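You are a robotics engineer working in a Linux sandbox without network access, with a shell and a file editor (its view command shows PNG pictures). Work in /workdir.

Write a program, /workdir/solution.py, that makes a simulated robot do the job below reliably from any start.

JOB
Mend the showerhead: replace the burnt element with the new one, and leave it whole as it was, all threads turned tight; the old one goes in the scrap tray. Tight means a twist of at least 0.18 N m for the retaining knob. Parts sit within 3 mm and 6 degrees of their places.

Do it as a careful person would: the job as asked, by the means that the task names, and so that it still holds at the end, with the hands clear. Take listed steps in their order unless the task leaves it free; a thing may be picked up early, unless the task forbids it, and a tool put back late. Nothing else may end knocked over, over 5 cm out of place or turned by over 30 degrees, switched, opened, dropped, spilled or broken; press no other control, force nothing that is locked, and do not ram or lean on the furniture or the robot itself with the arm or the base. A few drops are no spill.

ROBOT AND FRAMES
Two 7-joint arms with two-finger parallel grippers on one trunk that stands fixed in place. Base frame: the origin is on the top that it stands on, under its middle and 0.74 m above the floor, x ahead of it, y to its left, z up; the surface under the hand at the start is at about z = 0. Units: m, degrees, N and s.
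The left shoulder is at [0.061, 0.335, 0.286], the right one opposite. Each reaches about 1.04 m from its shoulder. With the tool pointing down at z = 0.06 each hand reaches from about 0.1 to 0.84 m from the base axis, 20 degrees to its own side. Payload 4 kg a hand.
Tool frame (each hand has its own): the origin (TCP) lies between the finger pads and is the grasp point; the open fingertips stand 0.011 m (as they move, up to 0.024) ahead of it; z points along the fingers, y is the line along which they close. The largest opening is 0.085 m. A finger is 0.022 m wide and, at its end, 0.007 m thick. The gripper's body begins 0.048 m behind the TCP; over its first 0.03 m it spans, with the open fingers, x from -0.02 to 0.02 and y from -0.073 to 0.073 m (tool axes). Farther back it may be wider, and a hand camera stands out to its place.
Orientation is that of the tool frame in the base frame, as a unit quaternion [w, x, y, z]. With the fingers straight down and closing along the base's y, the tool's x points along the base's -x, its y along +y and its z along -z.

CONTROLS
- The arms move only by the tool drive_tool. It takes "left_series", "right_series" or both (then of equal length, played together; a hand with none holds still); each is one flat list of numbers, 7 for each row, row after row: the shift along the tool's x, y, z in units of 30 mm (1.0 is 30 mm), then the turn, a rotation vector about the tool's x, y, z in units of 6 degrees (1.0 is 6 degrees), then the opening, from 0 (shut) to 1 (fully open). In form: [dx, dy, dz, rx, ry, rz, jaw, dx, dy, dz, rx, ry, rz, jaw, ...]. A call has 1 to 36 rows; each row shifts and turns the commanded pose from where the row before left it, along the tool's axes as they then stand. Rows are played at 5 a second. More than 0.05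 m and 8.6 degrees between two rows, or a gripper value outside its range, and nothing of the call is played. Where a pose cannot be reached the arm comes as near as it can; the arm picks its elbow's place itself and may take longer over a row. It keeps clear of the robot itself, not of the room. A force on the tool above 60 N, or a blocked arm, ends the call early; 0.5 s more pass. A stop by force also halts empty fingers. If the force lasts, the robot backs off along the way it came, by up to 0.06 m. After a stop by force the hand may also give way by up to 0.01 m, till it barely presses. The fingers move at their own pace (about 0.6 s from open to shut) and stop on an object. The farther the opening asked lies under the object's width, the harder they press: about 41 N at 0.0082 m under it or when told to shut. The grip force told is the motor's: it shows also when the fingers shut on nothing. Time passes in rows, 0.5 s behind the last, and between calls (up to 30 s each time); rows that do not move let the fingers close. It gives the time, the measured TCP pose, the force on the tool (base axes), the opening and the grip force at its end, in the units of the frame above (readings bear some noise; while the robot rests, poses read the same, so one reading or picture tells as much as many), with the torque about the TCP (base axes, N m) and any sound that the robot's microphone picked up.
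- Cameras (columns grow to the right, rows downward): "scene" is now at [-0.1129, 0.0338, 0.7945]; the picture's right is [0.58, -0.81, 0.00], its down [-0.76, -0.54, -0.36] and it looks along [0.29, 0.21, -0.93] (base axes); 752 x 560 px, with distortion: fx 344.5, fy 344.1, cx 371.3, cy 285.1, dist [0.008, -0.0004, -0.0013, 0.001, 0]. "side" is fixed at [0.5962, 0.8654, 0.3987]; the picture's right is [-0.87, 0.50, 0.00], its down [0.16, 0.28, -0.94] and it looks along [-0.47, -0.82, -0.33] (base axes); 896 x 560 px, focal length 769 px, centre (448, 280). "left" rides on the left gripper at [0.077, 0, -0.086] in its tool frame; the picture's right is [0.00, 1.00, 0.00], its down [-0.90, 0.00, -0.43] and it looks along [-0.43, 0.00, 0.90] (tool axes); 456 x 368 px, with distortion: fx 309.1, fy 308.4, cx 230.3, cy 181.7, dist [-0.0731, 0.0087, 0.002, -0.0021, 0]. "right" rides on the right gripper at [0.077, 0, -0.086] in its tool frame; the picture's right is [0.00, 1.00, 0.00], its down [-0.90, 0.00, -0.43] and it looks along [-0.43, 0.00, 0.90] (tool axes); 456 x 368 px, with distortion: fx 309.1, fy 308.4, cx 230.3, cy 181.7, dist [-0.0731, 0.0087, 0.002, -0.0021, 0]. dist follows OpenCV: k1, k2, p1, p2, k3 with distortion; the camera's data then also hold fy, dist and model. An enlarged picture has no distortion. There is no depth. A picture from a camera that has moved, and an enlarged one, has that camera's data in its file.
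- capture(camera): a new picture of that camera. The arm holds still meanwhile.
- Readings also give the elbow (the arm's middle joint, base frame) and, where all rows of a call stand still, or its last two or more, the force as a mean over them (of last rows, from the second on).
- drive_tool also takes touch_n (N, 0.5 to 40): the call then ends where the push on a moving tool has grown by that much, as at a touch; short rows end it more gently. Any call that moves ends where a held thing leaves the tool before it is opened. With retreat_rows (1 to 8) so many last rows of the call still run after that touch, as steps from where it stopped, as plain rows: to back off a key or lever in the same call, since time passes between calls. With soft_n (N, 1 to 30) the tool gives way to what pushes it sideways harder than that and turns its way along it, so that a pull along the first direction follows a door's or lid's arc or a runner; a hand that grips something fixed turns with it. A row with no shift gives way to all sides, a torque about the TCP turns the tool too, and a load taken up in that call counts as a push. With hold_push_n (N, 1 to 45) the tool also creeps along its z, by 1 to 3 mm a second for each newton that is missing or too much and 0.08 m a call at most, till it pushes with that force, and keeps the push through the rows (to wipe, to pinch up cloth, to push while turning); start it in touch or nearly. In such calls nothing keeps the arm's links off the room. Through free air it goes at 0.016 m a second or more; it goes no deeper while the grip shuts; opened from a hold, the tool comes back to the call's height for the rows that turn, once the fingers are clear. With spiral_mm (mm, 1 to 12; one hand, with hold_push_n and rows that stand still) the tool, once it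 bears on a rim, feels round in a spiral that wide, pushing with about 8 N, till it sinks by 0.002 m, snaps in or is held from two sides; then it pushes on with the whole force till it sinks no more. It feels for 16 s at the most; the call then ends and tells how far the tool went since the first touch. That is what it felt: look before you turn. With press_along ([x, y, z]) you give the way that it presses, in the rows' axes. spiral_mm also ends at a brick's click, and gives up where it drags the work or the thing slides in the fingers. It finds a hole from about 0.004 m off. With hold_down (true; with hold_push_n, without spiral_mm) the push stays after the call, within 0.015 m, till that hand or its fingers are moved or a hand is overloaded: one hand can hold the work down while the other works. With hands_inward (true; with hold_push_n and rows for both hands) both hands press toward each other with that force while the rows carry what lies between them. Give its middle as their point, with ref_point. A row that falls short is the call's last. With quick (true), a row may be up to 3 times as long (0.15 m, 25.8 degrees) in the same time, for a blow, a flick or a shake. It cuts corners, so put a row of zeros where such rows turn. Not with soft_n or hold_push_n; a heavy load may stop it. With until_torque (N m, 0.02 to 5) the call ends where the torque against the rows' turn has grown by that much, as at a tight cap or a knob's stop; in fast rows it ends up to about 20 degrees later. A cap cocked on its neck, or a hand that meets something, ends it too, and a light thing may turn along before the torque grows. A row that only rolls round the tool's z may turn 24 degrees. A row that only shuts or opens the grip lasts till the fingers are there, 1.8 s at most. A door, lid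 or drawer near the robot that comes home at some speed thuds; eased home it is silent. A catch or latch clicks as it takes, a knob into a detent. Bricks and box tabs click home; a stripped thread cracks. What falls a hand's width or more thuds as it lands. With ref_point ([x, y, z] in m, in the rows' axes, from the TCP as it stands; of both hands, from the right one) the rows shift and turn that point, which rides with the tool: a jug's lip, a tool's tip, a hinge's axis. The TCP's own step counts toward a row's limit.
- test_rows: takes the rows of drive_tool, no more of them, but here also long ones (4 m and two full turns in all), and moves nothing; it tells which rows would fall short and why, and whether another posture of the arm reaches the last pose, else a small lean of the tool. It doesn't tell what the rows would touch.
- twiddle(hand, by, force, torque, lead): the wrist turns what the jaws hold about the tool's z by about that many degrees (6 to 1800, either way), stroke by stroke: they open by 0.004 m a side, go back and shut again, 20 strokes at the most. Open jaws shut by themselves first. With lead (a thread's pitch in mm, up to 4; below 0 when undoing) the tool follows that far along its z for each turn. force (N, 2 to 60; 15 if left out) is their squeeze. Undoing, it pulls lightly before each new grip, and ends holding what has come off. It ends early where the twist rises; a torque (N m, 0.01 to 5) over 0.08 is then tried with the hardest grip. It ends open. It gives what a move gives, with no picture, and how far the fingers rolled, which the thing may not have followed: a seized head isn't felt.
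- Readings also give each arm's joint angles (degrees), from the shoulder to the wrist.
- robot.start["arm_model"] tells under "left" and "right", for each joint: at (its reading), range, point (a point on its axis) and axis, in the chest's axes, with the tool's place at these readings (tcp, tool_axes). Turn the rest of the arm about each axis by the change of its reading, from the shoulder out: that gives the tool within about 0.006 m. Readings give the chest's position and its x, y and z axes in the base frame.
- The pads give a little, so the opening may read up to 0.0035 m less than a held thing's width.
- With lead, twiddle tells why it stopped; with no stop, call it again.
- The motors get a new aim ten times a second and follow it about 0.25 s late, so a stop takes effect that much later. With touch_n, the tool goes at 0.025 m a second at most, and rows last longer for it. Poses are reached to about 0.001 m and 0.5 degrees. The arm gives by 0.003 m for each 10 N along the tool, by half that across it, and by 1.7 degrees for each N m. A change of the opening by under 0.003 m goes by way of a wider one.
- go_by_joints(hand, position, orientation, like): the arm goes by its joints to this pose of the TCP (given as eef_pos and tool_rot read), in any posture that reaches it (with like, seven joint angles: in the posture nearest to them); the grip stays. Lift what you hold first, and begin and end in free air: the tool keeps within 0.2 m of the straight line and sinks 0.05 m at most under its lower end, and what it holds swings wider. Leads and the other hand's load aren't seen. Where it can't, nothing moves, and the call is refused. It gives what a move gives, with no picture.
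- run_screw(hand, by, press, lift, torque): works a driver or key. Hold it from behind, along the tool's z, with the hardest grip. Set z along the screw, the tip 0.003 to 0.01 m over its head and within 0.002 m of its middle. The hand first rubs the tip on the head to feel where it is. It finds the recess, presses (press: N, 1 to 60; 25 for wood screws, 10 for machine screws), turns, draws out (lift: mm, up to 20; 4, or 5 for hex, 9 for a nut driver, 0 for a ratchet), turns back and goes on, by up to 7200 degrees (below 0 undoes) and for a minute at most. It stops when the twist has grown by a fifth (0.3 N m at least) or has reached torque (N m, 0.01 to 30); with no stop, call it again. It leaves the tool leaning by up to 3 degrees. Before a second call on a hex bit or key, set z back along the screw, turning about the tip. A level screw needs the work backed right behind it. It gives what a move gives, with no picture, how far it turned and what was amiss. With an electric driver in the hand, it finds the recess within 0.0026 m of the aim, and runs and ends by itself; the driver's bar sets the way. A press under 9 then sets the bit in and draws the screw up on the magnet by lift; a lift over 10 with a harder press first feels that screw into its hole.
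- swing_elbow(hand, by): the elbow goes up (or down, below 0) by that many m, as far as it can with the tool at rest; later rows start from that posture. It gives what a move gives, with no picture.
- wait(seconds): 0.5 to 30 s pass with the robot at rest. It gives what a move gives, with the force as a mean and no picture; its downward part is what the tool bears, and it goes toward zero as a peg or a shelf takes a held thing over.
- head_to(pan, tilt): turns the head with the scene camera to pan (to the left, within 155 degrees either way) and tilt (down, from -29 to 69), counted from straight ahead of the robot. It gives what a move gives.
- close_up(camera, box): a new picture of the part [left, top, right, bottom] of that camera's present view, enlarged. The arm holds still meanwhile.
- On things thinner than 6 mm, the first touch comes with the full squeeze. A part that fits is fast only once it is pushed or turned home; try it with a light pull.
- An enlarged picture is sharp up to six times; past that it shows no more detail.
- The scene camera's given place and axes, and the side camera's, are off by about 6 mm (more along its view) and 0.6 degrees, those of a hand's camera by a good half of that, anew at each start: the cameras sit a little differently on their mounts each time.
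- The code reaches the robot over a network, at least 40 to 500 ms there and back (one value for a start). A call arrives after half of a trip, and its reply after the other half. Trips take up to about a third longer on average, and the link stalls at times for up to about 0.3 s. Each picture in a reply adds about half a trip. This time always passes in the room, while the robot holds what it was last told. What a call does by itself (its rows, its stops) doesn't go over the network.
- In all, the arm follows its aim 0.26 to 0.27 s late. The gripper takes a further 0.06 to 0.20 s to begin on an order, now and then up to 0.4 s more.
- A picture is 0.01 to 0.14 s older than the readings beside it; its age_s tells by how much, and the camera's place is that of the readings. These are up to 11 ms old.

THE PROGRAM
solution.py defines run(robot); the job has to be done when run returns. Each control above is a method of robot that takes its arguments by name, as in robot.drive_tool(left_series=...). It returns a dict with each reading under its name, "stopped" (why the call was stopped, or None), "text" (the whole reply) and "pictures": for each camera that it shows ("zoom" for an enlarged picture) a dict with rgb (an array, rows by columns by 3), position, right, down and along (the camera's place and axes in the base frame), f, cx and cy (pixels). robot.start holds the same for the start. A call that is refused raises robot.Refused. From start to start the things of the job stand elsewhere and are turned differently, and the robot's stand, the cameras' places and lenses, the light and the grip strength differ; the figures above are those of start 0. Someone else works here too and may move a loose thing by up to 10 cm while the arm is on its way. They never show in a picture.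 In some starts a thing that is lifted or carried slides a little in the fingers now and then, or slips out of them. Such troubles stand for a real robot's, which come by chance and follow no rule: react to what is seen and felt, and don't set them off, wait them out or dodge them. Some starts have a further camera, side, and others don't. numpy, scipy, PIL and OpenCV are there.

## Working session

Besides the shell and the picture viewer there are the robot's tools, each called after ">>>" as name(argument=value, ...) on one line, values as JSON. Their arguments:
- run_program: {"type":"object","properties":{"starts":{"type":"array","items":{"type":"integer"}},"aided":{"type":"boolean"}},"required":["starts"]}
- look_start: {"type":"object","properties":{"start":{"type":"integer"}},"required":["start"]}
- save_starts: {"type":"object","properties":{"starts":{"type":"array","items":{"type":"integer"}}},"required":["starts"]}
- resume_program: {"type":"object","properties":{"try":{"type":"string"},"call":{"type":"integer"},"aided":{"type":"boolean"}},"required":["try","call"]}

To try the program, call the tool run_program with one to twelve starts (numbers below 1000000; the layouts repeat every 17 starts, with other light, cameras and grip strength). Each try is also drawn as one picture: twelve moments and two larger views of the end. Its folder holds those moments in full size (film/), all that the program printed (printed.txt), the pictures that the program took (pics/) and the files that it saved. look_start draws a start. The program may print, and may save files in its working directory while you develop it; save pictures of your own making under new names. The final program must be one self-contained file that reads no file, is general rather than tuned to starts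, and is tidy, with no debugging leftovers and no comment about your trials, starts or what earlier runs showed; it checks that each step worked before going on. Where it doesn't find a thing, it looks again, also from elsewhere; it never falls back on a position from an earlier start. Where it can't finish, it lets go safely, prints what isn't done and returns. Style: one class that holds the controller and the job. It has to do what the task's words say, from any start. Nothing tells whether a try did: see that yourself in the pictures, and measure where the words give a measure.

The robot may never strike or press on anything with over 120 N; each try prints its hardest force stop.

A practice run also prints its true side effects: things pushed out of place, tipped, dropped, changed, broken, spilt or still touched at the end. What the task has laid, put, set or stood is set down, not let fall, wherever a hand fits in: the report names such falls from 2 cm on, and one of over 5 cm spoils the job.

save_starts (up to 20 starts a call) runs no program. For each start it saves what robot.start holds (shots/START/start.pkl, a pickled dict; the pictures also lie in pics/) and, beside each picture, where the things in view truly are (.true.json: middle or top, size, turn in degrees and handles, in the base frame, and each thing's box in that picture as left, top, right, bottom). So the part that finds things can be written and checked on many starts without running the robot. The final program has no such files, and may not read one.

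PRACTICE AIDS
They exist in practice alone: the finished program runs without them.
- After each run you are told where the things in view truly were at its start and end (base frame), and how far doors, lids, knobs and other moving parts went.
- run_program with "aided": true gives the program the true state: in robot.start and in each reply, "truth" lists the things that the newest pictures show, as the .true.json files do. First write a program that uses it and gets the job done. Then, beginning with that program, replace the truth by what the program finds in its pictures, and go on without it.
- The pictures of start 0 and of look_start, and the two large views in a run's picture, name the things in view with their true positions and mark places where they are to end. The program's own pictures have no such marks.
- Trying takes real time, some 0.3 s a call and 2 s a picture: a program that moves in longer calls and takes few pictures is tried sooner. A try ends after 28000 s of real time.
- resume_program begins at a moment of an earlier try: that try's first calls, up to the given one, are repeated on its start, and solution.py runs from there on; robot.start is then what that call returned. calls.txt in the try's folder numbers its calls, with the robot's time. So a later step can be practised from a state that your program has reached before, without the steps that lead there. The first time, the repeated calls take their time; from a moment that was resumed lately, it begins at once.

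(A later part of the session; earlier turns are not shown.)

```bash
cd /workdir && sed -n 170,238p src/b_arm.py; cat src/d_see.py
```

```text
    # ------------------------------------------------------------ map of the table

    @staticmethod
    def map_points():
        cells = np.stack(np.indices(MAP_SHAPE), axis=-1)
        return MAP_CORNER + MAP_CELL * cells

    @staticmethod
    def map_cells(points):
        cells = np.rint((np.asarray(points)[..., :2] - MAP_CORNER) / MAP_CELL).astype(int)
        cells = np.clip(cells, 0, np.array(MAP_SHAPE) - 1)
        return cells[..., 0], cells[..., 1]

    @staticmethod
    def depth(cells):
        """For each of these cells, the distance from their edge."""
        return ndimage.distance_transform_edt(cells) * MAP_CELL

    def showerhead_distance(self, length=PIPE_END):
        """For each cell, the distance from the rod and from a line of this length along the pipe."""
        offset = self.map_points() - self.rod
        along = np.clip(offset @ self.heading(self.pipe), 0.0, length)
        from_pipe = np.linalg.norm(offset - along[..., None] * self.heading(self.pipe), axis=-1)
        return np.linalg.norm(offset, axis=-1), from_pipe

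    def heights(self, without=()):
        """How high things stand on the table, apart from those named."""
        heights = self.ground.copy()
        if "clutter" in without:
            heights[heights <= CLUTTER_HEIGHT] = np.minimum(heights[heights <= CLUTTER_HEIGHT], TRAY_HEIGHT)
        if self.rod is not None and "showerhead" not in without:
            from_rod, from_pipe = self.showerhead_distance()
            for inside, height in ((from_pipe < 0.016, 0.04), (from_rod < 0.057, 0.11), (from_rod < 0.018, 0.135)):
                heights[inside] = np.maximum(heights[inside], height)
        for name, place in self.loose.items():
            if name not in without:
                inside = np.linalg.norm(self.map_points() - place[:2], axis=-1) < PARTS[name].radius + 0.002
                heights[inside] = np.maximum(heights[inside], PARTS[name].height)
        return heights

    def room(self, without=()):
        """For each level and cell, the distance to the nearest thing that reaches up to that level."""
        heights = self.heights(without)
        below = np.r_[0.0, MAP_LEVELS[:-1]]
        fields = [cv2.distanceTransform((heights <= level).astype(np.uint8), cv2.DIST_L2, 5) for level in below]
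        return np.minimum(np.array(fields), 1000.0) * MAP_CELL

    def room_gap(self, room, balls):
        rows, columns = self.map_cells(balls)
        above = np.maximum(balls[:, 2] - MAP_LEVELS[:, None], 0.0)
        return (np.hypot(room[:, rows, columns], above) - balls[:, 3]).min()

    # -------------------------------------------------------------------- motion

    def call(self, control, **arguments):
        reply = getattr(self.robot, control)(**arguments)
        self.state.update(reply)
        return reply

    def measured(self, hand):
        """The TCP and the tool's axes as they read."""
        w, *vector = self.state[hand + "_tool_rot"]
        length = np.linalg.norm(vector)
        axes = self.turn(np.array(vector) * 2.0 * np.arctan2(length, w) / max(length, 1e-9))
        return np.array(self.state[hand + "_eef_pos"]), axes

    def adopt_reading(self, hand, near_yaw):
        tcp, axes = self.measured(hand)
        yaw = near_yaw + self.wrap(self.bearing(axes[:, 1]) - 90.0 - near_yaw)
    # ------------------------------------------------------------------ pictures

    def read_lens(self, hand):
        """Where a hand's camera sits in the tool frame, and the size of its pictures."""
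        picture = self.robot.start["pictures"][hand]
        tcp, tool = self.measured(hand)
        return SimpleNamespace(
            origin=tool.T @ (np.array(picture["position"]) - tcp), focal=picture["f"],
            axes=tool.T @ np.c_[picture["right"], picture["down"], picture["along"]],
            centre=np.array([picture["cx"], picture["cy"]]), size=np.array(picture["rgb"].shape[1::-1], float))

    def make_view(self, hand, picture):
        """A picture without distortion, with the place that its camera has after calibration."""
        focal = np.array([picture["f"], picture.get("fy", picture["f"])], float)
        centre = np.array([picture["cx"], picture["cy"]], float)
        rgb = np.ascontiguousarray(picture["rgb"]).astype(np.float32)
        if picture.get("dist") is not None:
            matrix = np.array([[focal[0], 0, centre[0]], [0, focal[1], centre[1]], [0, 0, 1]])
            maps = cv2.initUndistortRectifyMap(matrix, np.array(picture["dist"], float), None, matrix,
                                               rgb.shape[1::-1], cv2.CV_32FC1)
            rgb = cv2.remap(rgb, *maps, cv2.INTER_LINEAR, borderMode=cv2.BORDER_REPLICATE)
        log = np.log(cv2.GaussianBlur(rgb, (0, 0), 0.7) + 12.0)
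        across, along = cv2.Sobel(log, -1, 1, 0) / 8.0, cv2.Sobel(log, -1, 0, 1) / 8.0
        tensor = np.dstack([(across ** 2 - along ** 2).sum(2), (2 * across * along).sum(2),
                            (across ** 2 + along ** 2).sum(2)])
        tensor = cv2.GaussianBlur(tensor, (0, 0), 1.0)
        view = SimpleNamespace(
            hand=hand, rgb=rgb, log=log, focal=focal, centre=centre, edges=tensor[..., :2] / (tensor[..., 2:] + 6e-4),
            given=(np.array(picture["position"], float), np.c_[picture["right"], picture["down"], picture["along"]]),
            tool=self.measured(hand), width=self.state[hand + "_width"])
        self.remount(view, self.mount.get(hand, np.zeros(6)))
        return view

    def remount(self, view, mount):
        origin, axes = view.given
        view.origin, view.axes = origin + axes @ mount[:3], axes @ self.turn(mount[3:])

    def capture(self, hand):
        return self.make_view(hand, self.call("capture", camera=hand)["pictures"][hand])

    def close_up(self, hand, point, radius):
        """An enlarged picture of what lies within radius of a point, as far as the camera sees it."""
        lens = self.lenses[hand]
        tcp, tool = self.measured(hand)
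        local = lens.axes.T @ (tool.T @ (point - tcp) - lens.origin)
        half = lens.size * np.clip(lens.focal * radius / local[2] / lens.size[1], 0.12, 0.5)
        middle = np.clip(lens.centre + lens.focal * local[:2] / local[2], half, lens.size - half)
        box = [int(round(value)) for value in (*(middle - half), *(middle + half))]
        return self.make_view(hand, self.call("close_up", camera=hand, box=box)["pictures"]["zoom"])

    @staticmethod
    def project(view, points):
        local = (points - view.origin) @ view.axes
        return view.centre + view.focal * local[..., :2] / np.maximum(local[..., 2:], 1e-3)

    @staticmethod
    def on_plane(view, pixels, point, normal=UP):
        rays = np.c_[(pixels - view.centre) / view.focal, np.ones(len(pixels))] @ view.axes.T
        return view.origin + rays * (((point - view.origin) @ normal) / (rays @ normal))[:, None]

    @staticmethod
    def sample(image, pixels):
        """The image at the pixels (any leading axes), zero outside it."""
        flat = pixels.reshape(-1, 2).astype(np.float32)
        grid = np.resize(flat, (len(flat) // 1024 + 1, 1024, 2))
        values = cv2.remap(image, grid, None, cv2.INTER_LINEAR, borderValue=0)
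        return values.reshape(-1, *image.shape[2:])[:len(flat)].reshape(*pixels.shape[:-1], *image.shape[2:])

    @staticmethod
    def in_picture(view, pixels):
        return np.all((pixels > 2.0) & (pixels < np.array(view.rgb.shape[1::-1]) - 3.0), axis=-1)

    # -------------------------------------------------------- outlines of things

    @staticmethod
    def across(axis):
        first = np.cross(axis, [0.0, 1.0, 0.0] if abs(axis[1]) < 0.9 else [1.0, 0.0, 0.0])
        first /= np.linalg.norm(first)
        return first, np.cross(axis, first)

    @staticmethod
    def solids(name, foot, axis=UP):
        """The cylinders (foot, axis, length, radius) of a thing, which hide what lies behind them."""
        return [(foot + low * axis, axis, high - low, min(r_low, r_high))
                for low, r_low, high, r_high in SHAPES[name].sections]

    @staticmethod
    def fingers(view):
        tcp, tool = view.tool
        return [(tcp + tool @ [x, side * (view.width / 2 + y), z], tool[:, 2], TIP_AHEAD - z - short, radius)
                for side in (1, -1)
                for x, y, z, short, radius in ((0.0065, 0.004, -0.02, 0.0, 0.006), (-0.0065, 0.004, -0.02, 0.0, 0.006),
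                                               (0.0, 0.005, -0.02, 0.0, 0.006), (0.0, 0.016, -0.07, 0.02, 0.016))]

    def visible(self, view, points, solids):
        shown = self.in_picture(view, self.project(view, points))
        rays = view.origin - points
        for foot, axis, length, radius in solids:
            height, rise = (points - foot) @ axis, rays @ axis + 1e-9
            offset, drift = points - foot - np.outer(height, axis), rays - np.outer(rise, axis)
            a, b = (drift ** 2).sum(1) + 1e-12, (offset * drift).sum(1)
            root = np.sqrt(np.maximum(b ** 2 - a * ((offset ** 2).sum(1) - (radius - 0.0004) ** 2), 0.0))
            ends = np.sort([(0.0004 - height) / rise, (length - 0.0004 - height) / rise], axis=0)
            enter = np.maximum(np.maximum((-b - root) / a, ends[0]), 0.0)
            shown &= enter >= np.minimum((-b + root) / a, ends[1])
        return shown

    def outline(self, view, name, foot, axis, hiders=(), sides=True):
        """Points on the edges of a thing that the camera sees, and the ways that the edges run there."""
        first, second = self.across(axis)
        points, ways = [], []
        for height, radius in SHAPES[name].rings:
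            angles = np.linspace(0.0, 2.0 * np.pi, int(14 + 900 * radius), endpoint=False)[:, None]
            points.append(foot + height * axis + radius * (np.cos(angles) * first + np.sin(angles) * second))
            ways.append(np.cos(angles) * second - np.sin(angles) * first)
        eye = view.origin - foot
        distance = np.hypot(eye @ first, eye @ second)
        for low, r_low, high, r_high in SHAPES[name].sections if sides else []:
            if high - low > 0.014 and distance > 1.3 * r_low:
                shares = np.linspace(0.15, 0.85, int((high - low) / 0.005))[:, None]
                for side in (1, -1):
                    angle = np.arctan2(eye @ second, eye @ first) + side * np.arccos(r_low / distance)
                    out = np.cos(angle) * first + np.sin(angle) * second
                    way = (high - low) * axis + (r_high - r_low) * out
                    points.append(foot + low * axis + r_low * out + shares * way)
                    ways.append(np.tile(way / np.linalg.norm(way), (len(shares), 1)))
        points, ways = np.vstack(points), np.vstack(ways)
        shown = self.visible(view, points, [*self.solids(name, foot, axis), *self.fingers(view), *hiders])
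        return points[shown], ways[shown]

    def edge_normals(self, view, points, ways):
        pixels = self.project(view, points)
        tangent = self.project(view, points + 1e-4 * ways) - pixels
        tangent /= np.linalg.norm(tangent, axis=-1, keepdims=True) + 1e-12
        return pixels, tangent[..., ::-1] * [1.0, -1.0]

    def edge_support(self, view, points, ways):
        """For each point, how well an edge of the picture runs along its way: 1 at best, 0 by chance."""
        pixels, normals = self.edge_normals(view, points, ways)
        doubled = np.stack([normals[..., 0] ** 2 - normals[..., 1] ** 2, 2.0 * normals.prod(-1)], axis=-1)
        return (self.sample(view.edges, pixels) * doubled).sum(-1)

    def edge_matches(self, view, points, ways, reach):
        """For outline points, the pixels of the nearest clear edge within reach (m), across the outline."""
        pixels, normals = self.edge_normals(view, points, ways)
        reach = max(reach * view.focal[0] / np.linalg.norm(points.mean(0) - view.origin), 1.6)
        steps = np.arange(-np.ceil(reach) - 1.0, np.ceil(reach) + 1.1, 0.5)
        profile = self.sample(view.rgb, pixels[:, None] + steps[:, None] * normals[:, None])
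        slope = ndimage.gaussian_filter1d(profile, 1.5, axis=1, order=1, mode="nearest")
        slope = np.linalg.norm(slope, axis=2) / (profile.mean((1, 2))[:, None] + 12.0)
        peak = (slope[:, 1:-1] >= slope[:, :-2]) & (slope[:, 1:-1] > slope[:, 2:])
        liking = peak * np.sqrt(slope[:, 1:-1]) * np.exp(-0.5 * (steps[1:-1] / reach) ** 2)
        best, rows = liking.argmax(1) + 1, np.arange(len(points))
        before, here, after = (slope[rows, best + k] for k in (-1, 0, 1))
        offset = steps[best] + 0.25 * (after - before) / np.maximum(2.0 * here - before - after, 1e-6)
        found = (liking.max(1) > 0.0) & (here > 0.008)
        weights = np.minimum(here / 0.04, 1.0)
        return points[found], normals[found], (pixels + offset[:, None] * normals)[found], weights[found]

    def dot_matches(self, view, name, foot, axis, hiders, reach):
        """The same for the spray holes of the rose, each against the ring that it belongs to."""
        height, radii = SHAPES[name].dots
        middle = foot + height * axis
        size = 0.0012 * view.focal[0] / np.linalg.norm(middle - view.origin)
        grey = view.rgb.mean(2)
        near, far = (cv2.GaussianBlur(grey, (0, 0), k * size) for k in (0.7, 2.0))
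        dark = (far - near) / (far + 12.0)
        peaks = (dark == ndimage.maximum_filter(dark, int(4 * size) | 1)) & (dark > 0.05)
        v, u = np.array(np.nonzero(peaks[1:-1, 1:-1])) + 1
        pixels = np.c_[u, v].astype(float)
        for k, (before, after) in enumerate(((dark[v, u - 1], dark[v, u + 1]), (dark[v - 1, u], dark[v + 1, u]))):
            pixels[:, k] += 0.5 * (after - before) / np.maximum(2.0 * dark[v, u] - before - after, 1e-6)
        out = self.on_plane(view, pixels, middle, axis) - middle
        distance = np.linalg.norm(out, axis=1, keepdims=True)
        ring = radii[np.abs(distance - radii).argmin(1)][:, None]
        points = middle + out * ring / distance
        keep = (np.abs(distance - ring)[:, 0] < reach + 0.0004) & self.visible(
            view, points, [*self.solids(name, foot, axis), *self.fingers(view), *hiders])
        normals = self.edge_normals(view, points, np.cross(axis, out / distance))[1]
        return points[keep], normals[keep], pixels[keep], np.full(keep.sum(), 3.0)

    def matches(self, view, name, foot, axis, hiders, reach):
        points, ways = self.outline(view, name, foot, axis, hiders)
        if len(points) < 12:
            return None
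        found = [self.edge_matches(view, points, ways, reach)]
        if hasattr(SHAPES[name], "dots"):
            found.append(self.dot_matches(view, name, foot, axis, hiders, reach))
        return [np.concatenate(column) for column in zip(*found)]

    def fit(self, view, name, foot, axis, freedom, hiders=()):
        """Move a thing's outline onto the picture's edges.

        The rows of freedom are the shifts and turns about the foot (six numbers) that are to be expected.
        Gives the foot, the axis, the share of the outline that was met and the number of its points in view.
        """
        freedom = np.array(freedom, float)
        total = np.zeros(len(freedom))
        for reach in (0.002, 0.0015, 0.001, 0.0006, 0.0005):
            found = self.matches(view, name, foot, axis, hiders, reach)
            if found is None or len(found[0]) < 10:
                return SimpleNamespace(foot=foot, axis=axis, score=0.0, points=0)
            points, normals, targets, weights = found
            pixels = self.project(view, points)
            error = ((targets - pixels) * normals).sum(1)
            jacobian = np.array([((self.project(view, points + 0.01 * (row[:3] + np.cross(row[3:], points - foot)))
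                                   - pixels) * normals).sum(1) / 0.01 for row in freedom]).T
            spread = max(0.35 * reach * view.focal[0] / np.linalg.norm(foot - view.origin), 0.5)
            step = np.zeros(len(freedom))
            for _ in range(5):
                trust = weights / (1.0 + ((error - jacobian @ step) / spread) ** 2) ** 2
                step = np.linalg.solve(jacobian.T @ (jacobian * trust[:, None]) + np.eye(len(step)),
                                       jacobian.T @ (trust * error) - total)
            total += step
            foot, axis = foot + step @ freedom[:, :3], self.turn(step @ freedom[:, 3:]) @ axis
        points, ways = self.outline(view, name, foot, axis, hiders)
        score = self.edge_support(view, points, ways).mean() if len(points) else 0.0
        return SimpleNamespace(foot=foot, axis=axis, score=score, points=len(points))

    def search(self, view, name, foot, axis, shifts, hiders=()):
        """The shift of a thing at which its outline agrees best with the picture, and that agreement."""
        points, ways = self.outline(view, name, foot, axis, hiders)
        if len(points) < 12:
            return shifts[0], 0.0
        scores = self.edge_support(view, points + shifts[:, None], ways).mean(1)
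        return shifts[scores.argmax()], scores.max()

    @staticmethod
    def grid(reach, step, first=(1.0, 0.0, 0.0), second=(0.0, 1.0, 0.0)):
        marks = np.arange(-reach, reach + step / 2, step)
        return np.array([a * np.array(first) + b * np.array(second) for a in marks for b in marks])

    def fit_standing(self, view, name, foot, reach, hiders=(), slack=0.0003):
        """Find an upright thing within reach of a place; slack is the doubt about its height."""
        step = max(1.6 * np.linalg.norm(foot - view.origin) / view.focal[0], reach / 30.0)
        shift, _ = self.search(view, name, foot, UP, self.grid(reach, step), hiders)
        freedom = [[0.01, 0, 0, 0, 0, 0], [0, 0.01, 0, 0, 0, 0], [0, 0, slack, 0, 0, 0]]
        return self.fit(view, name, foot + shift, UP, freedom, hiders)
```

```bash
cd /workdir && cat src/e_find.py src/f_look.py
```

```text
    # ------------------------------------------------------------ finding things

    @staticmethod
    def chroma(view):
        """The logs of red and of blue over green, and that of green."""
        return np.dstack([view.log[..., ::2] - view.log[..., 1:2], view.log[..., 1]])

    def learn_table_colour(self, hand, views):
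        """The table's colour in this hand's camera: the most common one on the plane of the table."""
        points = self.grid(0.4, 0.01)
        points = points[points[:, 0] > 0.0]
        samples = np.vstack([
            self.sample(self.chroma(view), self.project(view, points[self.visible(view, points, self.fingers(view))]))
            for view in views])
        counts, reds, blues = np.histogram2d(*samples.T[:2], bins=np.arange(-1.0, 1.0, 0.03))
        red, blue = np.unravel_index(ndimage.gaussian_filter(counts, 1.0).argmax(), counts.shape)
        near = np.linalg.norm(samples[:, :2] - [reds[red], blues[blue]] - 0.015, axis=1) < 0.1
        self.table_colour[hand] = np.median(samples[near], axis=0)

    def coloured(self, view, colour):
        """A picture that is 1 where the view has this colour."""
        *middle, tolerance, darkest, lightest = COLOURS[colour]
        shades = self.chroma(view) - self.table_colour[view.hand]
        return ((np.linalg.norm(shades[..., :2] - middle, axis=2) < tolerance)
                & (shades[..., 2] > darkest) & (shades[..., 2] < lightest)).astype(np.float32)

    def seat(self, name, rod=None):
        """Where the foot of the body or of a part is when it sits on the showerhead."""
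        return np.r_[(self.rod if rod is None else rod)[:2], 0.0 if name == "body" else PARTS[name].seat]

    def held_pose(self, hand):
        """The foot and the axis of what a hand holds."""
        tcp, tool = self.measured(hand)
        return tcp + tool @ self.held[hand].foot, tool @ self.held[hand].axis

    def hiders(self, hand, name, foot):
        """The solids that may hide a thing at this place from a hand's camera."""
        held = self.held[hand]
        solids = self.solids(held.name, *self.held_pose(hand)) if held else []
        solids += [(np.r_[arm.base, 0.0], UP, 0.3, 0.046) for arm in self.arms.values()]
        rod = foot if name in ("body", "pipe", *self.stack) else self.rod
        for other in ("body", *self.stack) if rod is not None else ():
            solids += self.solids(other, self.seat(other, rod)) if other != name else []
        return solids

    def face_points(self, name):
        height, inner, outer = SHAPES[name].face
        return np.array([[*(self.heading(30.0 * k) * (outer if k % 2 else inner)), height] for k in range(12)])

    def has_colour(self, view, name, foot):
        points = foot + self.face_points(name)
        points = points[self.visible(view, points, [*self.fingers(view), *self.hiders(view.hand, name, foot)])]
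        colour = self.sample(self.coloured(view, SHAPES[name].colour), self.project(view, points))
        return len(points) >= 3 and colour.mean() > 0.45

    def confirm(self, view, name, foot, reach, slack=0.0003):
        """The fit of an upright thing that is expected within reach of a place, if it is there; else None."""
        found = self.fit_standing(view, name, foot, reach, self.hiders(view.hand, name, foot), slack)
        good = found.score > GOOD_FIT and found.points >= 25 and self.has_colour(view, name, found.foot)
        return found if good else None

    def find(self, view, name, height):
        """The best fit of an upright thing with its foot at this height, anywhere in the picture; else None."""
        shape, (rows, columns) = SHAPES[name], view.rgb.shape[:2]
        pixels = np.mgrid[0:columns:2, 0:rows:2].reshape(2, -1).T
        feet = self.on_plane(view, pixels, (height + shape.face[0]) * UP) - shape.face[0] * UP
        possible = (np.abs(feet[:, 0] - 0.25) < 0.3) & (np.abs(feet[:, 1]) < 0.62)
        taken = [(place, PARTS[other].radius) for other, place in self.loose.items() if other != name]
        if self.rod is not None and name not in ("body", *self.stack):
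            taken.append((self.rod, 0.055))
        for place, radius in taken:
            possible &= np.linalg.norm(feet[:, :2] - place[:2], axis=1) > radius
        feet = feet[possible]
        colour = self.sample(self.coloured(view, shape.colour), self.project(view, feet[:, None] + self.face_points(name)))
        feet = feet[colour.mean(1) > 0.5]
        if len(feet) == 0:
            return None
        circle = np.array([[*self.heading(angle), 0.0] for angle in np.arange(0.0, 360.0, 18.0)])
        rings = [z * UP + radius * circle for z, radius in shape.rings if z > shape.face[0] - 0.006]
        ways = np.tile(np.cross(UP, circle), (len(rings), 1))
        scores = self.edge_support(view, feet[:, None] + np.vstack(rings), ways).mean(1)
        fits = []
        while scores.max() > 0.15 and len(fits) < 4:
            foot = feet[scores.argmax()]
            scores[np.linalg.norm(feet - foot, axis=1) < 0.012] = 0.0
            fits.append(self.confirm(view, name, foot, 0.004, slack=0.003))
        return max(filter(None, fits), key=self.merit, default=None)

    @staticmethod
    def merit(found):
        return found.score * found.points / (found.points + 20.0)

    def fit_pipe(self, view, rod):
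        """The direction in which the pipe leaves the showerhead, and the merit of that fit."""
        foot, hiders = np.r_[rod[:2], PIPE_HEIGHT], self.hiders(view.hand, "pipe", rod)
        pale, blocking = self.coloured(view, "pale"), [*hiders, *self.fingers(view)]

        def stripe(angle):
            along, aside = np.r_[self.heading(angle), 0.0], np.r_[self.heading(angle + 90.0), 0.0]
            points = foot + np.linspace(0.07, 0.115, 8)[:, None, None] * along + np.outer([-0.02, -0.008, 0.008, 0.02], aside)
            shown = self.visible(view, points.reshape(-1, 3), blocking).reshape(-1, 4)
            return (self.sample(pale, self.project(view, points)) * shown * [-1, 1, 1, -1]).sum()

        def support(angle):
            return self.edge_support(view, *self.outline(view, "pipe", foot, np.r_[self.heading(angle), 0.0], hiders)).sum()

        rough = max(range(-180, 180, 3), key=stripe)
        if stripe(rough) < 3.0:
            return rough, 0.0
        angle = max(rough + np.arange(-5.0, 5.1, 0.7), key=support)
        freedom = [[0, 0, 0, 0, 0, 0.05], [0.001, 0, 0, 0, 0, 0], [0, 0.001, 0, 0, 0, 0]]
        found = self.fit(view, "pipe", foot, np.r_[self.heading(angle), 0.0], freedom, hiders)
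        return self.bearing(found.foot[:2] + 0.1 * found.axis[:2] - rod[:2]), self.merit(found)

    def find_tray(self, view, colour):
        """The cells of the map that a tray of this colour covers, as far as the picture shows it; else None."""
        points = np.dstack([self.map_points(), np.full(MAP_SHAPE, TRAY_HEIGHT / 2.0)])
        cells = self.sample(self.coloured(view, colour), self.project(view, points)) > 0.5
        labels, count = ndimage.label(ndimage.binary_opening(cells, iterations=2))
        if count == 0:
            return None
        hull = cv2.convexHull(np.argwhere(labels == np.bincount(labels[labels > 0]).argmax())[:, ::-1].astype(np.int32))
        short, long = sorted(MAP_CELL * np.array(cv2.minAreaRect(hull)[1]))
        return cv2.fillConvexPoly(np.zeros(MAP_SHAPE, np.uint8), hull, 1) > 0 if 0.06 < short and long < 0.19 else None

    # -------------------------------------------------------- filling in the map

    def unhidden(self, view):
        """A picture that is 0 where the hand and the things with known places cover the table."""
        solids = self.fingers(view) + self.hiders(view.hand, None, None)
        if self.rod is not None:
            solids += self.solids("pipe", np.r_[self.rod, PIPE_HEIGHT], np.r_[self.heading(self.pipe), 0.0])
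        for name, place in self.loose.items():
            solids += self.solids(name, place)
        mask = np.ones(view.rgb.shape[:2], np.float32)
        angles = np.linspace(0.0, 2.0 * np.pi, 16, endpoint=False)[:, None]
        for foot, axis, length, radius in solids:
            first, second = self.across(axis)
            ring = foot + (radius + 0.01) * (np.cos(angles) * first + np.sin(angles) * second)
            pixels = self.project(view, np.vstack([ring - 0.005 * axis, ring + (length + 0.01) * axis]))
            cv2.fillConvexPoly(mask, cv2.convexHull(np.clip(pixels, -1e4, 1e4).astype(np.int32)), 0.0)
        return mask

    def add_to_map(self, view):
        """Where a picture shows the bare table, nothing stands anywhere along the line of sight."""
        shown, table = self.unhidden(view), self.coloured(view, "table")
        bare = cv2.erode(table, np.ones((5, 5))) * shown
        for level, height in enumerate(OPEN_LEVELS):
            pixels = self.project(view, np.dstack([self.map_points(), np.full(MAP_SHAPE, height)]))
            self.open_at[level] |= self.sample(bare, pixels) > 0.5
            if level == 0:
                self.covered |= self.sample(cv2.erode(1.0 - table, np.ones((3, 3))) * shown, pixels) > 0.5
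        for colour in ("red", "yellow"):
            cells = self.find_tray(view, colour)
            if cells is not None:
                self.in_tray |= cells
        self.open_at[0] &= ~self.in_tray
        self.update_ground()

    def update_ground(self):
        """Heights from the lines of sight. What ends the bare table ahead, like the leaflet, rises from its edge."""
        carved = np.where(self.open_at.any(0), OPEN_LEVELS[self.open_at.argmax(0)], CLUTTER_HEIGHT) * self.covered
        ahead = self.map_points()[..., 0]
        edge = np.maximum((ahead * ndimage.binary_opening(self.open_at[0], np.ones((1, 7)))).max(0), LEAFLET_FROM)
        self.ground = np.maximum(carved, np.minimum(LEAFLET_SLOPE * (ahead - edge), LEAFLET_HEIGHT))
        near_tray = ndimage.binary_dilation(self.in_tray, iterations=3)
        self.ground[near_tray] = np.minimum(self.ground[near_tray], TRAY_HEIGHT)
        self.ground[self.in_tray] = TRAY_HEIGHT

    # --------------------------------------------------------------- calibration

    def fit_mount(self, hand, views, name, foot):
        """Correct a camera's place on its hand, so that pictures of one thing from several sides agree."""
        sights = []
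        for view in views:
            self.remount(view, self.mount.get(hand, np.zeros(6)))
            found = self.confirm(view, name, foot, 0.018, slack=0.005)
            if found:
                points, *rest = self.matches(view, name, found.foot, UP, self.hiders(hand, name, found.foot), 0.0006)
                sights.append((view, np.linalg.norm(found.foot - view.origin) / view.focal[0], points - found.foot, *rest))
        if len(sights) < 2:
            raise RuntimeError(f"the {hand} camera could not be calibrated")
        doubt = np.array([0.0035] * 3 + [0.006] * 3 + [0.02, 0.02, 0.0002 if name in self.stack else 0.002])

        def errors(unknowns):
            changes, columns = unknowns * doubt, [unknowns * 0.3]
            for view, scale, points, normals, targets, weights in sights:
                self.remount(view, changes[:6])
                misses = ((self.project(view, foot + changes[6:] + points) - targets) * normals).sum(1) * scale
                columns.append(np.arcsinh(misses / 0.0002) * np.sqrt(8.0 * weights / weights.sum()))
            return np.concatenate(columns)

        changes = optimize.least_squares(errors, np.zeros(9)).x * doubt
        self.mount[hand] = changes[:6]
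        return foot + changes[6:]

    def fit_held(self, hand):
        """See how the part sits between the fingers."""
        held = self.held[hand]
        part, (foot, axis), tool = PARTS[held.name], self.held_pose(hand), self.measured(hand)[1]
        view = self.close_up(hand, foot + part.height / 2.0 * axis, part.radius + 0.022)
        shifts = self.grid(0.016, 0.001, tool[:, 0], tool[:, 2])
        starts = []
        for lean in (0.0, -4.0, 4.0, -8.0, 8.0, -13.0, 13.0, -19.0, 19.0):
            leaning = self.turn(np.radians(lean) * tool[:, 1]) @ axis
            lowered = foot + part.height * (axis - leaning)
            shift, score = self.search(view, held.name, lowered, leaning, shifts)
            starts.append((score - 0.006 * abs(lean) - 5.0 * np.linalg.norm(shift), lowered + shift, leaning))
        _, foot, axis = max(starts, key=lambda start: start[0])
        zero = np.zeros(3)
        freedom = [np.r_[0.005 * tool[:, 0], zero], np.r_[0.0005 * tool[:, 1], zero], np.r_[0.005 * tool[:, 2], zero],
                   np.r_[zero, 0.03 * tool[:, 1]]]
        found = self.fit(view, held.name, foot, axis, freedom)
        if found.score > 0.4:
            held.foot, held.axis = tool.T @ (found.foot - self.measured(hand)[0]), tool.T @ found.axis
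        return found.score > 0.4

    # ------------------------------------------------------------------- looking

    def look_around(self, hand, poses):
        """Pictures from a hand's place of rest and from those of the poses that it can reach."""
        self.go_to_rest(OTHER[hand])
        self.go_to_rest(hand)
        yield self.capture(hand)
        for x, y, z, turn, tilt in poses:
            pose = np.array([x, y * SIDE[hand], z, 180.0 + turn * SIDE[hand], tilt])
            way = self.route(hand, pose, pose)
            if way is not None:
                self.drive(hand, way + [pose])
                yield self.capture(hand)

    def look_again(self, hand):
        """Pictures from where the hand is, from higher up, and then from all over the table."""
        yield self.capture(hand)
        start = self.aim[hand]
        for aside in (0.0, 0.08, -0.08):
            pose = self.raised(start + np.r_[aside * self.heading(start[3] + 90.0), 0.0, 0.0, -start[4]], 0.33)
            way = self.route(hand, pose, pose)
            if way is not None:
                self.drive(hand, way + [pose])
                yield self.capture(hand)
        for poses in SURVEYS:
            for looker in (hand, OTHER[hand]):
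                yield from self.look_around(looker, poses)

    def find_showerhead(self, view):
        """The merit of the fit, the place of the rod and the direction of the pipe; else None."""
        name = self.top_shape()
        if "knob" in self.stack:
            knob = self.find(view, "knob", PARTS["knob"].seat)
            found = knob and self.confirm(view, name, self.seat(name, knob.foot), 0.004, slack=0.003)
        else:
            found = self.find(view, name, self.seat(name)[2])
        if not found or found.score < SURE_FIT:
            return None
        pipe, merit = self.fit_pipe(view, found.foot)
        return (self.merit(found) + merit, found.foot[:2], pipe) if merit > 0.1 else None

    def find_loose(self, view, name):
        found = self.find(view, name, 0.002)
        return found if found and found.score > SURE_FIT else None

    def find_scrap_tray(self, view):
        cells = self.find_tray(view, "red")
        return cells if cells is not None and self.depth(cells).max() > 0.042 else None

    def survey(self):
        """Find the showerhead, the new element and the scrap tray, and map the table."""
        for hand in HANDS:
            self.move_to_height(hand, max(self.aim[hand][2], 0.36))
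        for hand in sorted(HANDS, key=lambda hand: -SIDE[hand] * self.aim[hand][1]):
            self.go_to_rest(hand)
        views = []
        for poses in SURVEYS:
            for hand in HANDS:
                views += self.look_around(hand, poses)
                self.learn_table_colour(hand, [view for view in views if view.hand == hand])
            heads = list(filter(None, map(self.find_showerhead, views)))
            if heads:
                _, self.rod, self.pipe = max(heads, key=lambda head: head[0])
            elements = list(filter(None, (self.find_loose(view, "new element") for view in views)))
            trays = [cells for cells in map(self.find_scrap_tray, views) if cells is not None]
            if heads and elements and trays:
                self.loose["new element"] = max(elements, key=self.merit).foot
                self.tray = max(trays, key=np.sum)
                for view in views:
                    self.add_to_map(view)
                return
        things = (("the showerhead", heads), ("the new element", elements), ("the scrap tray", trays))
        raise RuntimeError(" and ".join(name for name, found in things if not found) + " could not be found")

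    def search_for(self, hand, name, finder):
        """What the finder makes of the first picture that shows the thing."""
        for view in self.look_again(hand):
            found = finder(view)
            if found is not None:
                return found
        raise RuntimeError(f"the {name} could not be found")

    def calibrate(self, hand, name, foot):
        """Look at a thing from two heights and several sides, to learn where the camera sits on the hand."""
        start, views = self.aim[hand], []
        middle, radius = foot + SHAPES[name].face[0] * UP, max(radius for _, radius in SHAPES[name].rings) + 0.018
        for rise, turn in ((0.06, 0.0), (0.0, 0.0), (0.0, 64.0), (0.0, -64.0)):
            for share in (1.0, 0.5):
                pose = start + share * np.array([0.0, 0.0, rise, turn, 0.0])
                way = self.route(hand, pose, pose)
                if way is not None:
                    self.drive(hand, way + [pose])
                    views.append(self.close_up(hand, middle, radius))
                    break
        self.travel(hand, start)
        for _ in range(2):
            foot = self.fit_mount(hand, views, name, foot)

    def top_shape(self):
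        return "rose" if "rose" in self.stack else "body"

    def measure_rod(self, radius=0.07):
        """Measure the rod's place from where the worker is. Give the picture, or None if the rod is not there."""
        name = self.top_shape()
        view = self.close_up(self.worker, np.r_[self.rod, SHAPES[name].face[0] + self.seat(name)[2]], radius)
        calibrated = self.worker in self.mount
        found = self.confirm(view, name, self.seat(name), 0.016, slack=0.0003 if calibrated else 0.005)
        if found:
            self.rod = found.foot[:2]
        return view if found else None

    def follow_showerhead(self):
        _, self.rod, self.pipe = self.search_for(self.worker, "showerhead", self.find_showerhead)

    def hover_pose(self):
        """The pose in which the worker hovers over the rod."""
        pose = self.over_rod(self.worker, self.rod_yaw)
        if pose is None:
            raise RuntimeError(f"the {self.worker} hand can not get at the showerhead")
        self.rod_yaw = pose[3]
        return self.raised(pose, self.hover_height(self.worker))

    def hover_height(self, hand):
        return max(HOVER_HEIGHT, self.travel_height(hand))

    def view_showerhead(self):
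        """Bring the worker over the showerhead and measure it. A wide load stays aside, out of the camera's way."""
        hand = self.worker
        radius = PARTS[self.held[hand].name].radius if self.held[hand] else 0.0
        for _ in range(3):
            self.go_to_rest(OTHER[hand])
            hover = self.hover_pose()
            aside = hover + np.r_[(radius + 0.015) * self.heading(hover[3]), 0.0, 0.0, 0.0]
            if radius < 0.03:
                self.travel(hand, hover, self.raised(hover, PARTS["new element"].seat + PARTS["new element"].grip))
            else:
                self.travel_to_either(hand, (aside, hover), hover)
            if self.measure_rod():
                if hand not in self.mount:
                    self.calibrate(hand, self.top_shape(), self.seat(self.top_shape()))
                    continue
                return
            self.follow_showerhead()
        raise RuntimeError("the showerhead could not be measured")

    def view_pipe(self):
        """Measure the showerhead with its pipe from above, and end over the rod with the elbow up."""
        hand = self.worker
        for _ in range(3):
            self.go_to_rest(OTHER[hand])
            hover = self.hover_pose()
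            high = self.raised(hover + np.r_[0.04 * self.heading(self.pipe), 0.0, 0.0, 0.0], 0.27)
            if not self.travel_by_joints(hand, high, hover, ELBOW_CHOICES):
                self.travel(hand, high, hover)
            view = self.measure_rod(radius=0.13)
            pipe, merit = self.fit_pipe(view, self.rod) if view else (None, 0.0)
            if merit > 0.1:
                self.pipe = pipe
                return self.view_showerhead()
            self.follow_showerhead()
        raise RuntimeError("the showerhead's pipe could not be measured")

    def is_bare(self, hand, place, radius):
        """Look at the table round a place, and enter in the map what stands there."""
        view = self.capture(hand)
        points = np.dstack([self.map_points(), np.zeros(MAP_SHAPE)])
        strange = cv2.erode(1.0 - self.coloured(view, "nearly table"), np.ones((5, 5))) * self.unhidden(view)
        taken = self.sample(strange, self.project(view, points)) > 0.5
        taken &= np.linalg.norm(points[..., :2] - place[:2], axis=-1) < radius + 0.03
        self.open_at &= ~taken
        self.covered |= taken
        self.update_ground()
        return np.sum(taken & (np.linalg.norm(points[..., :2] - place[:2], axis=-1) < radius)) < 3
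```

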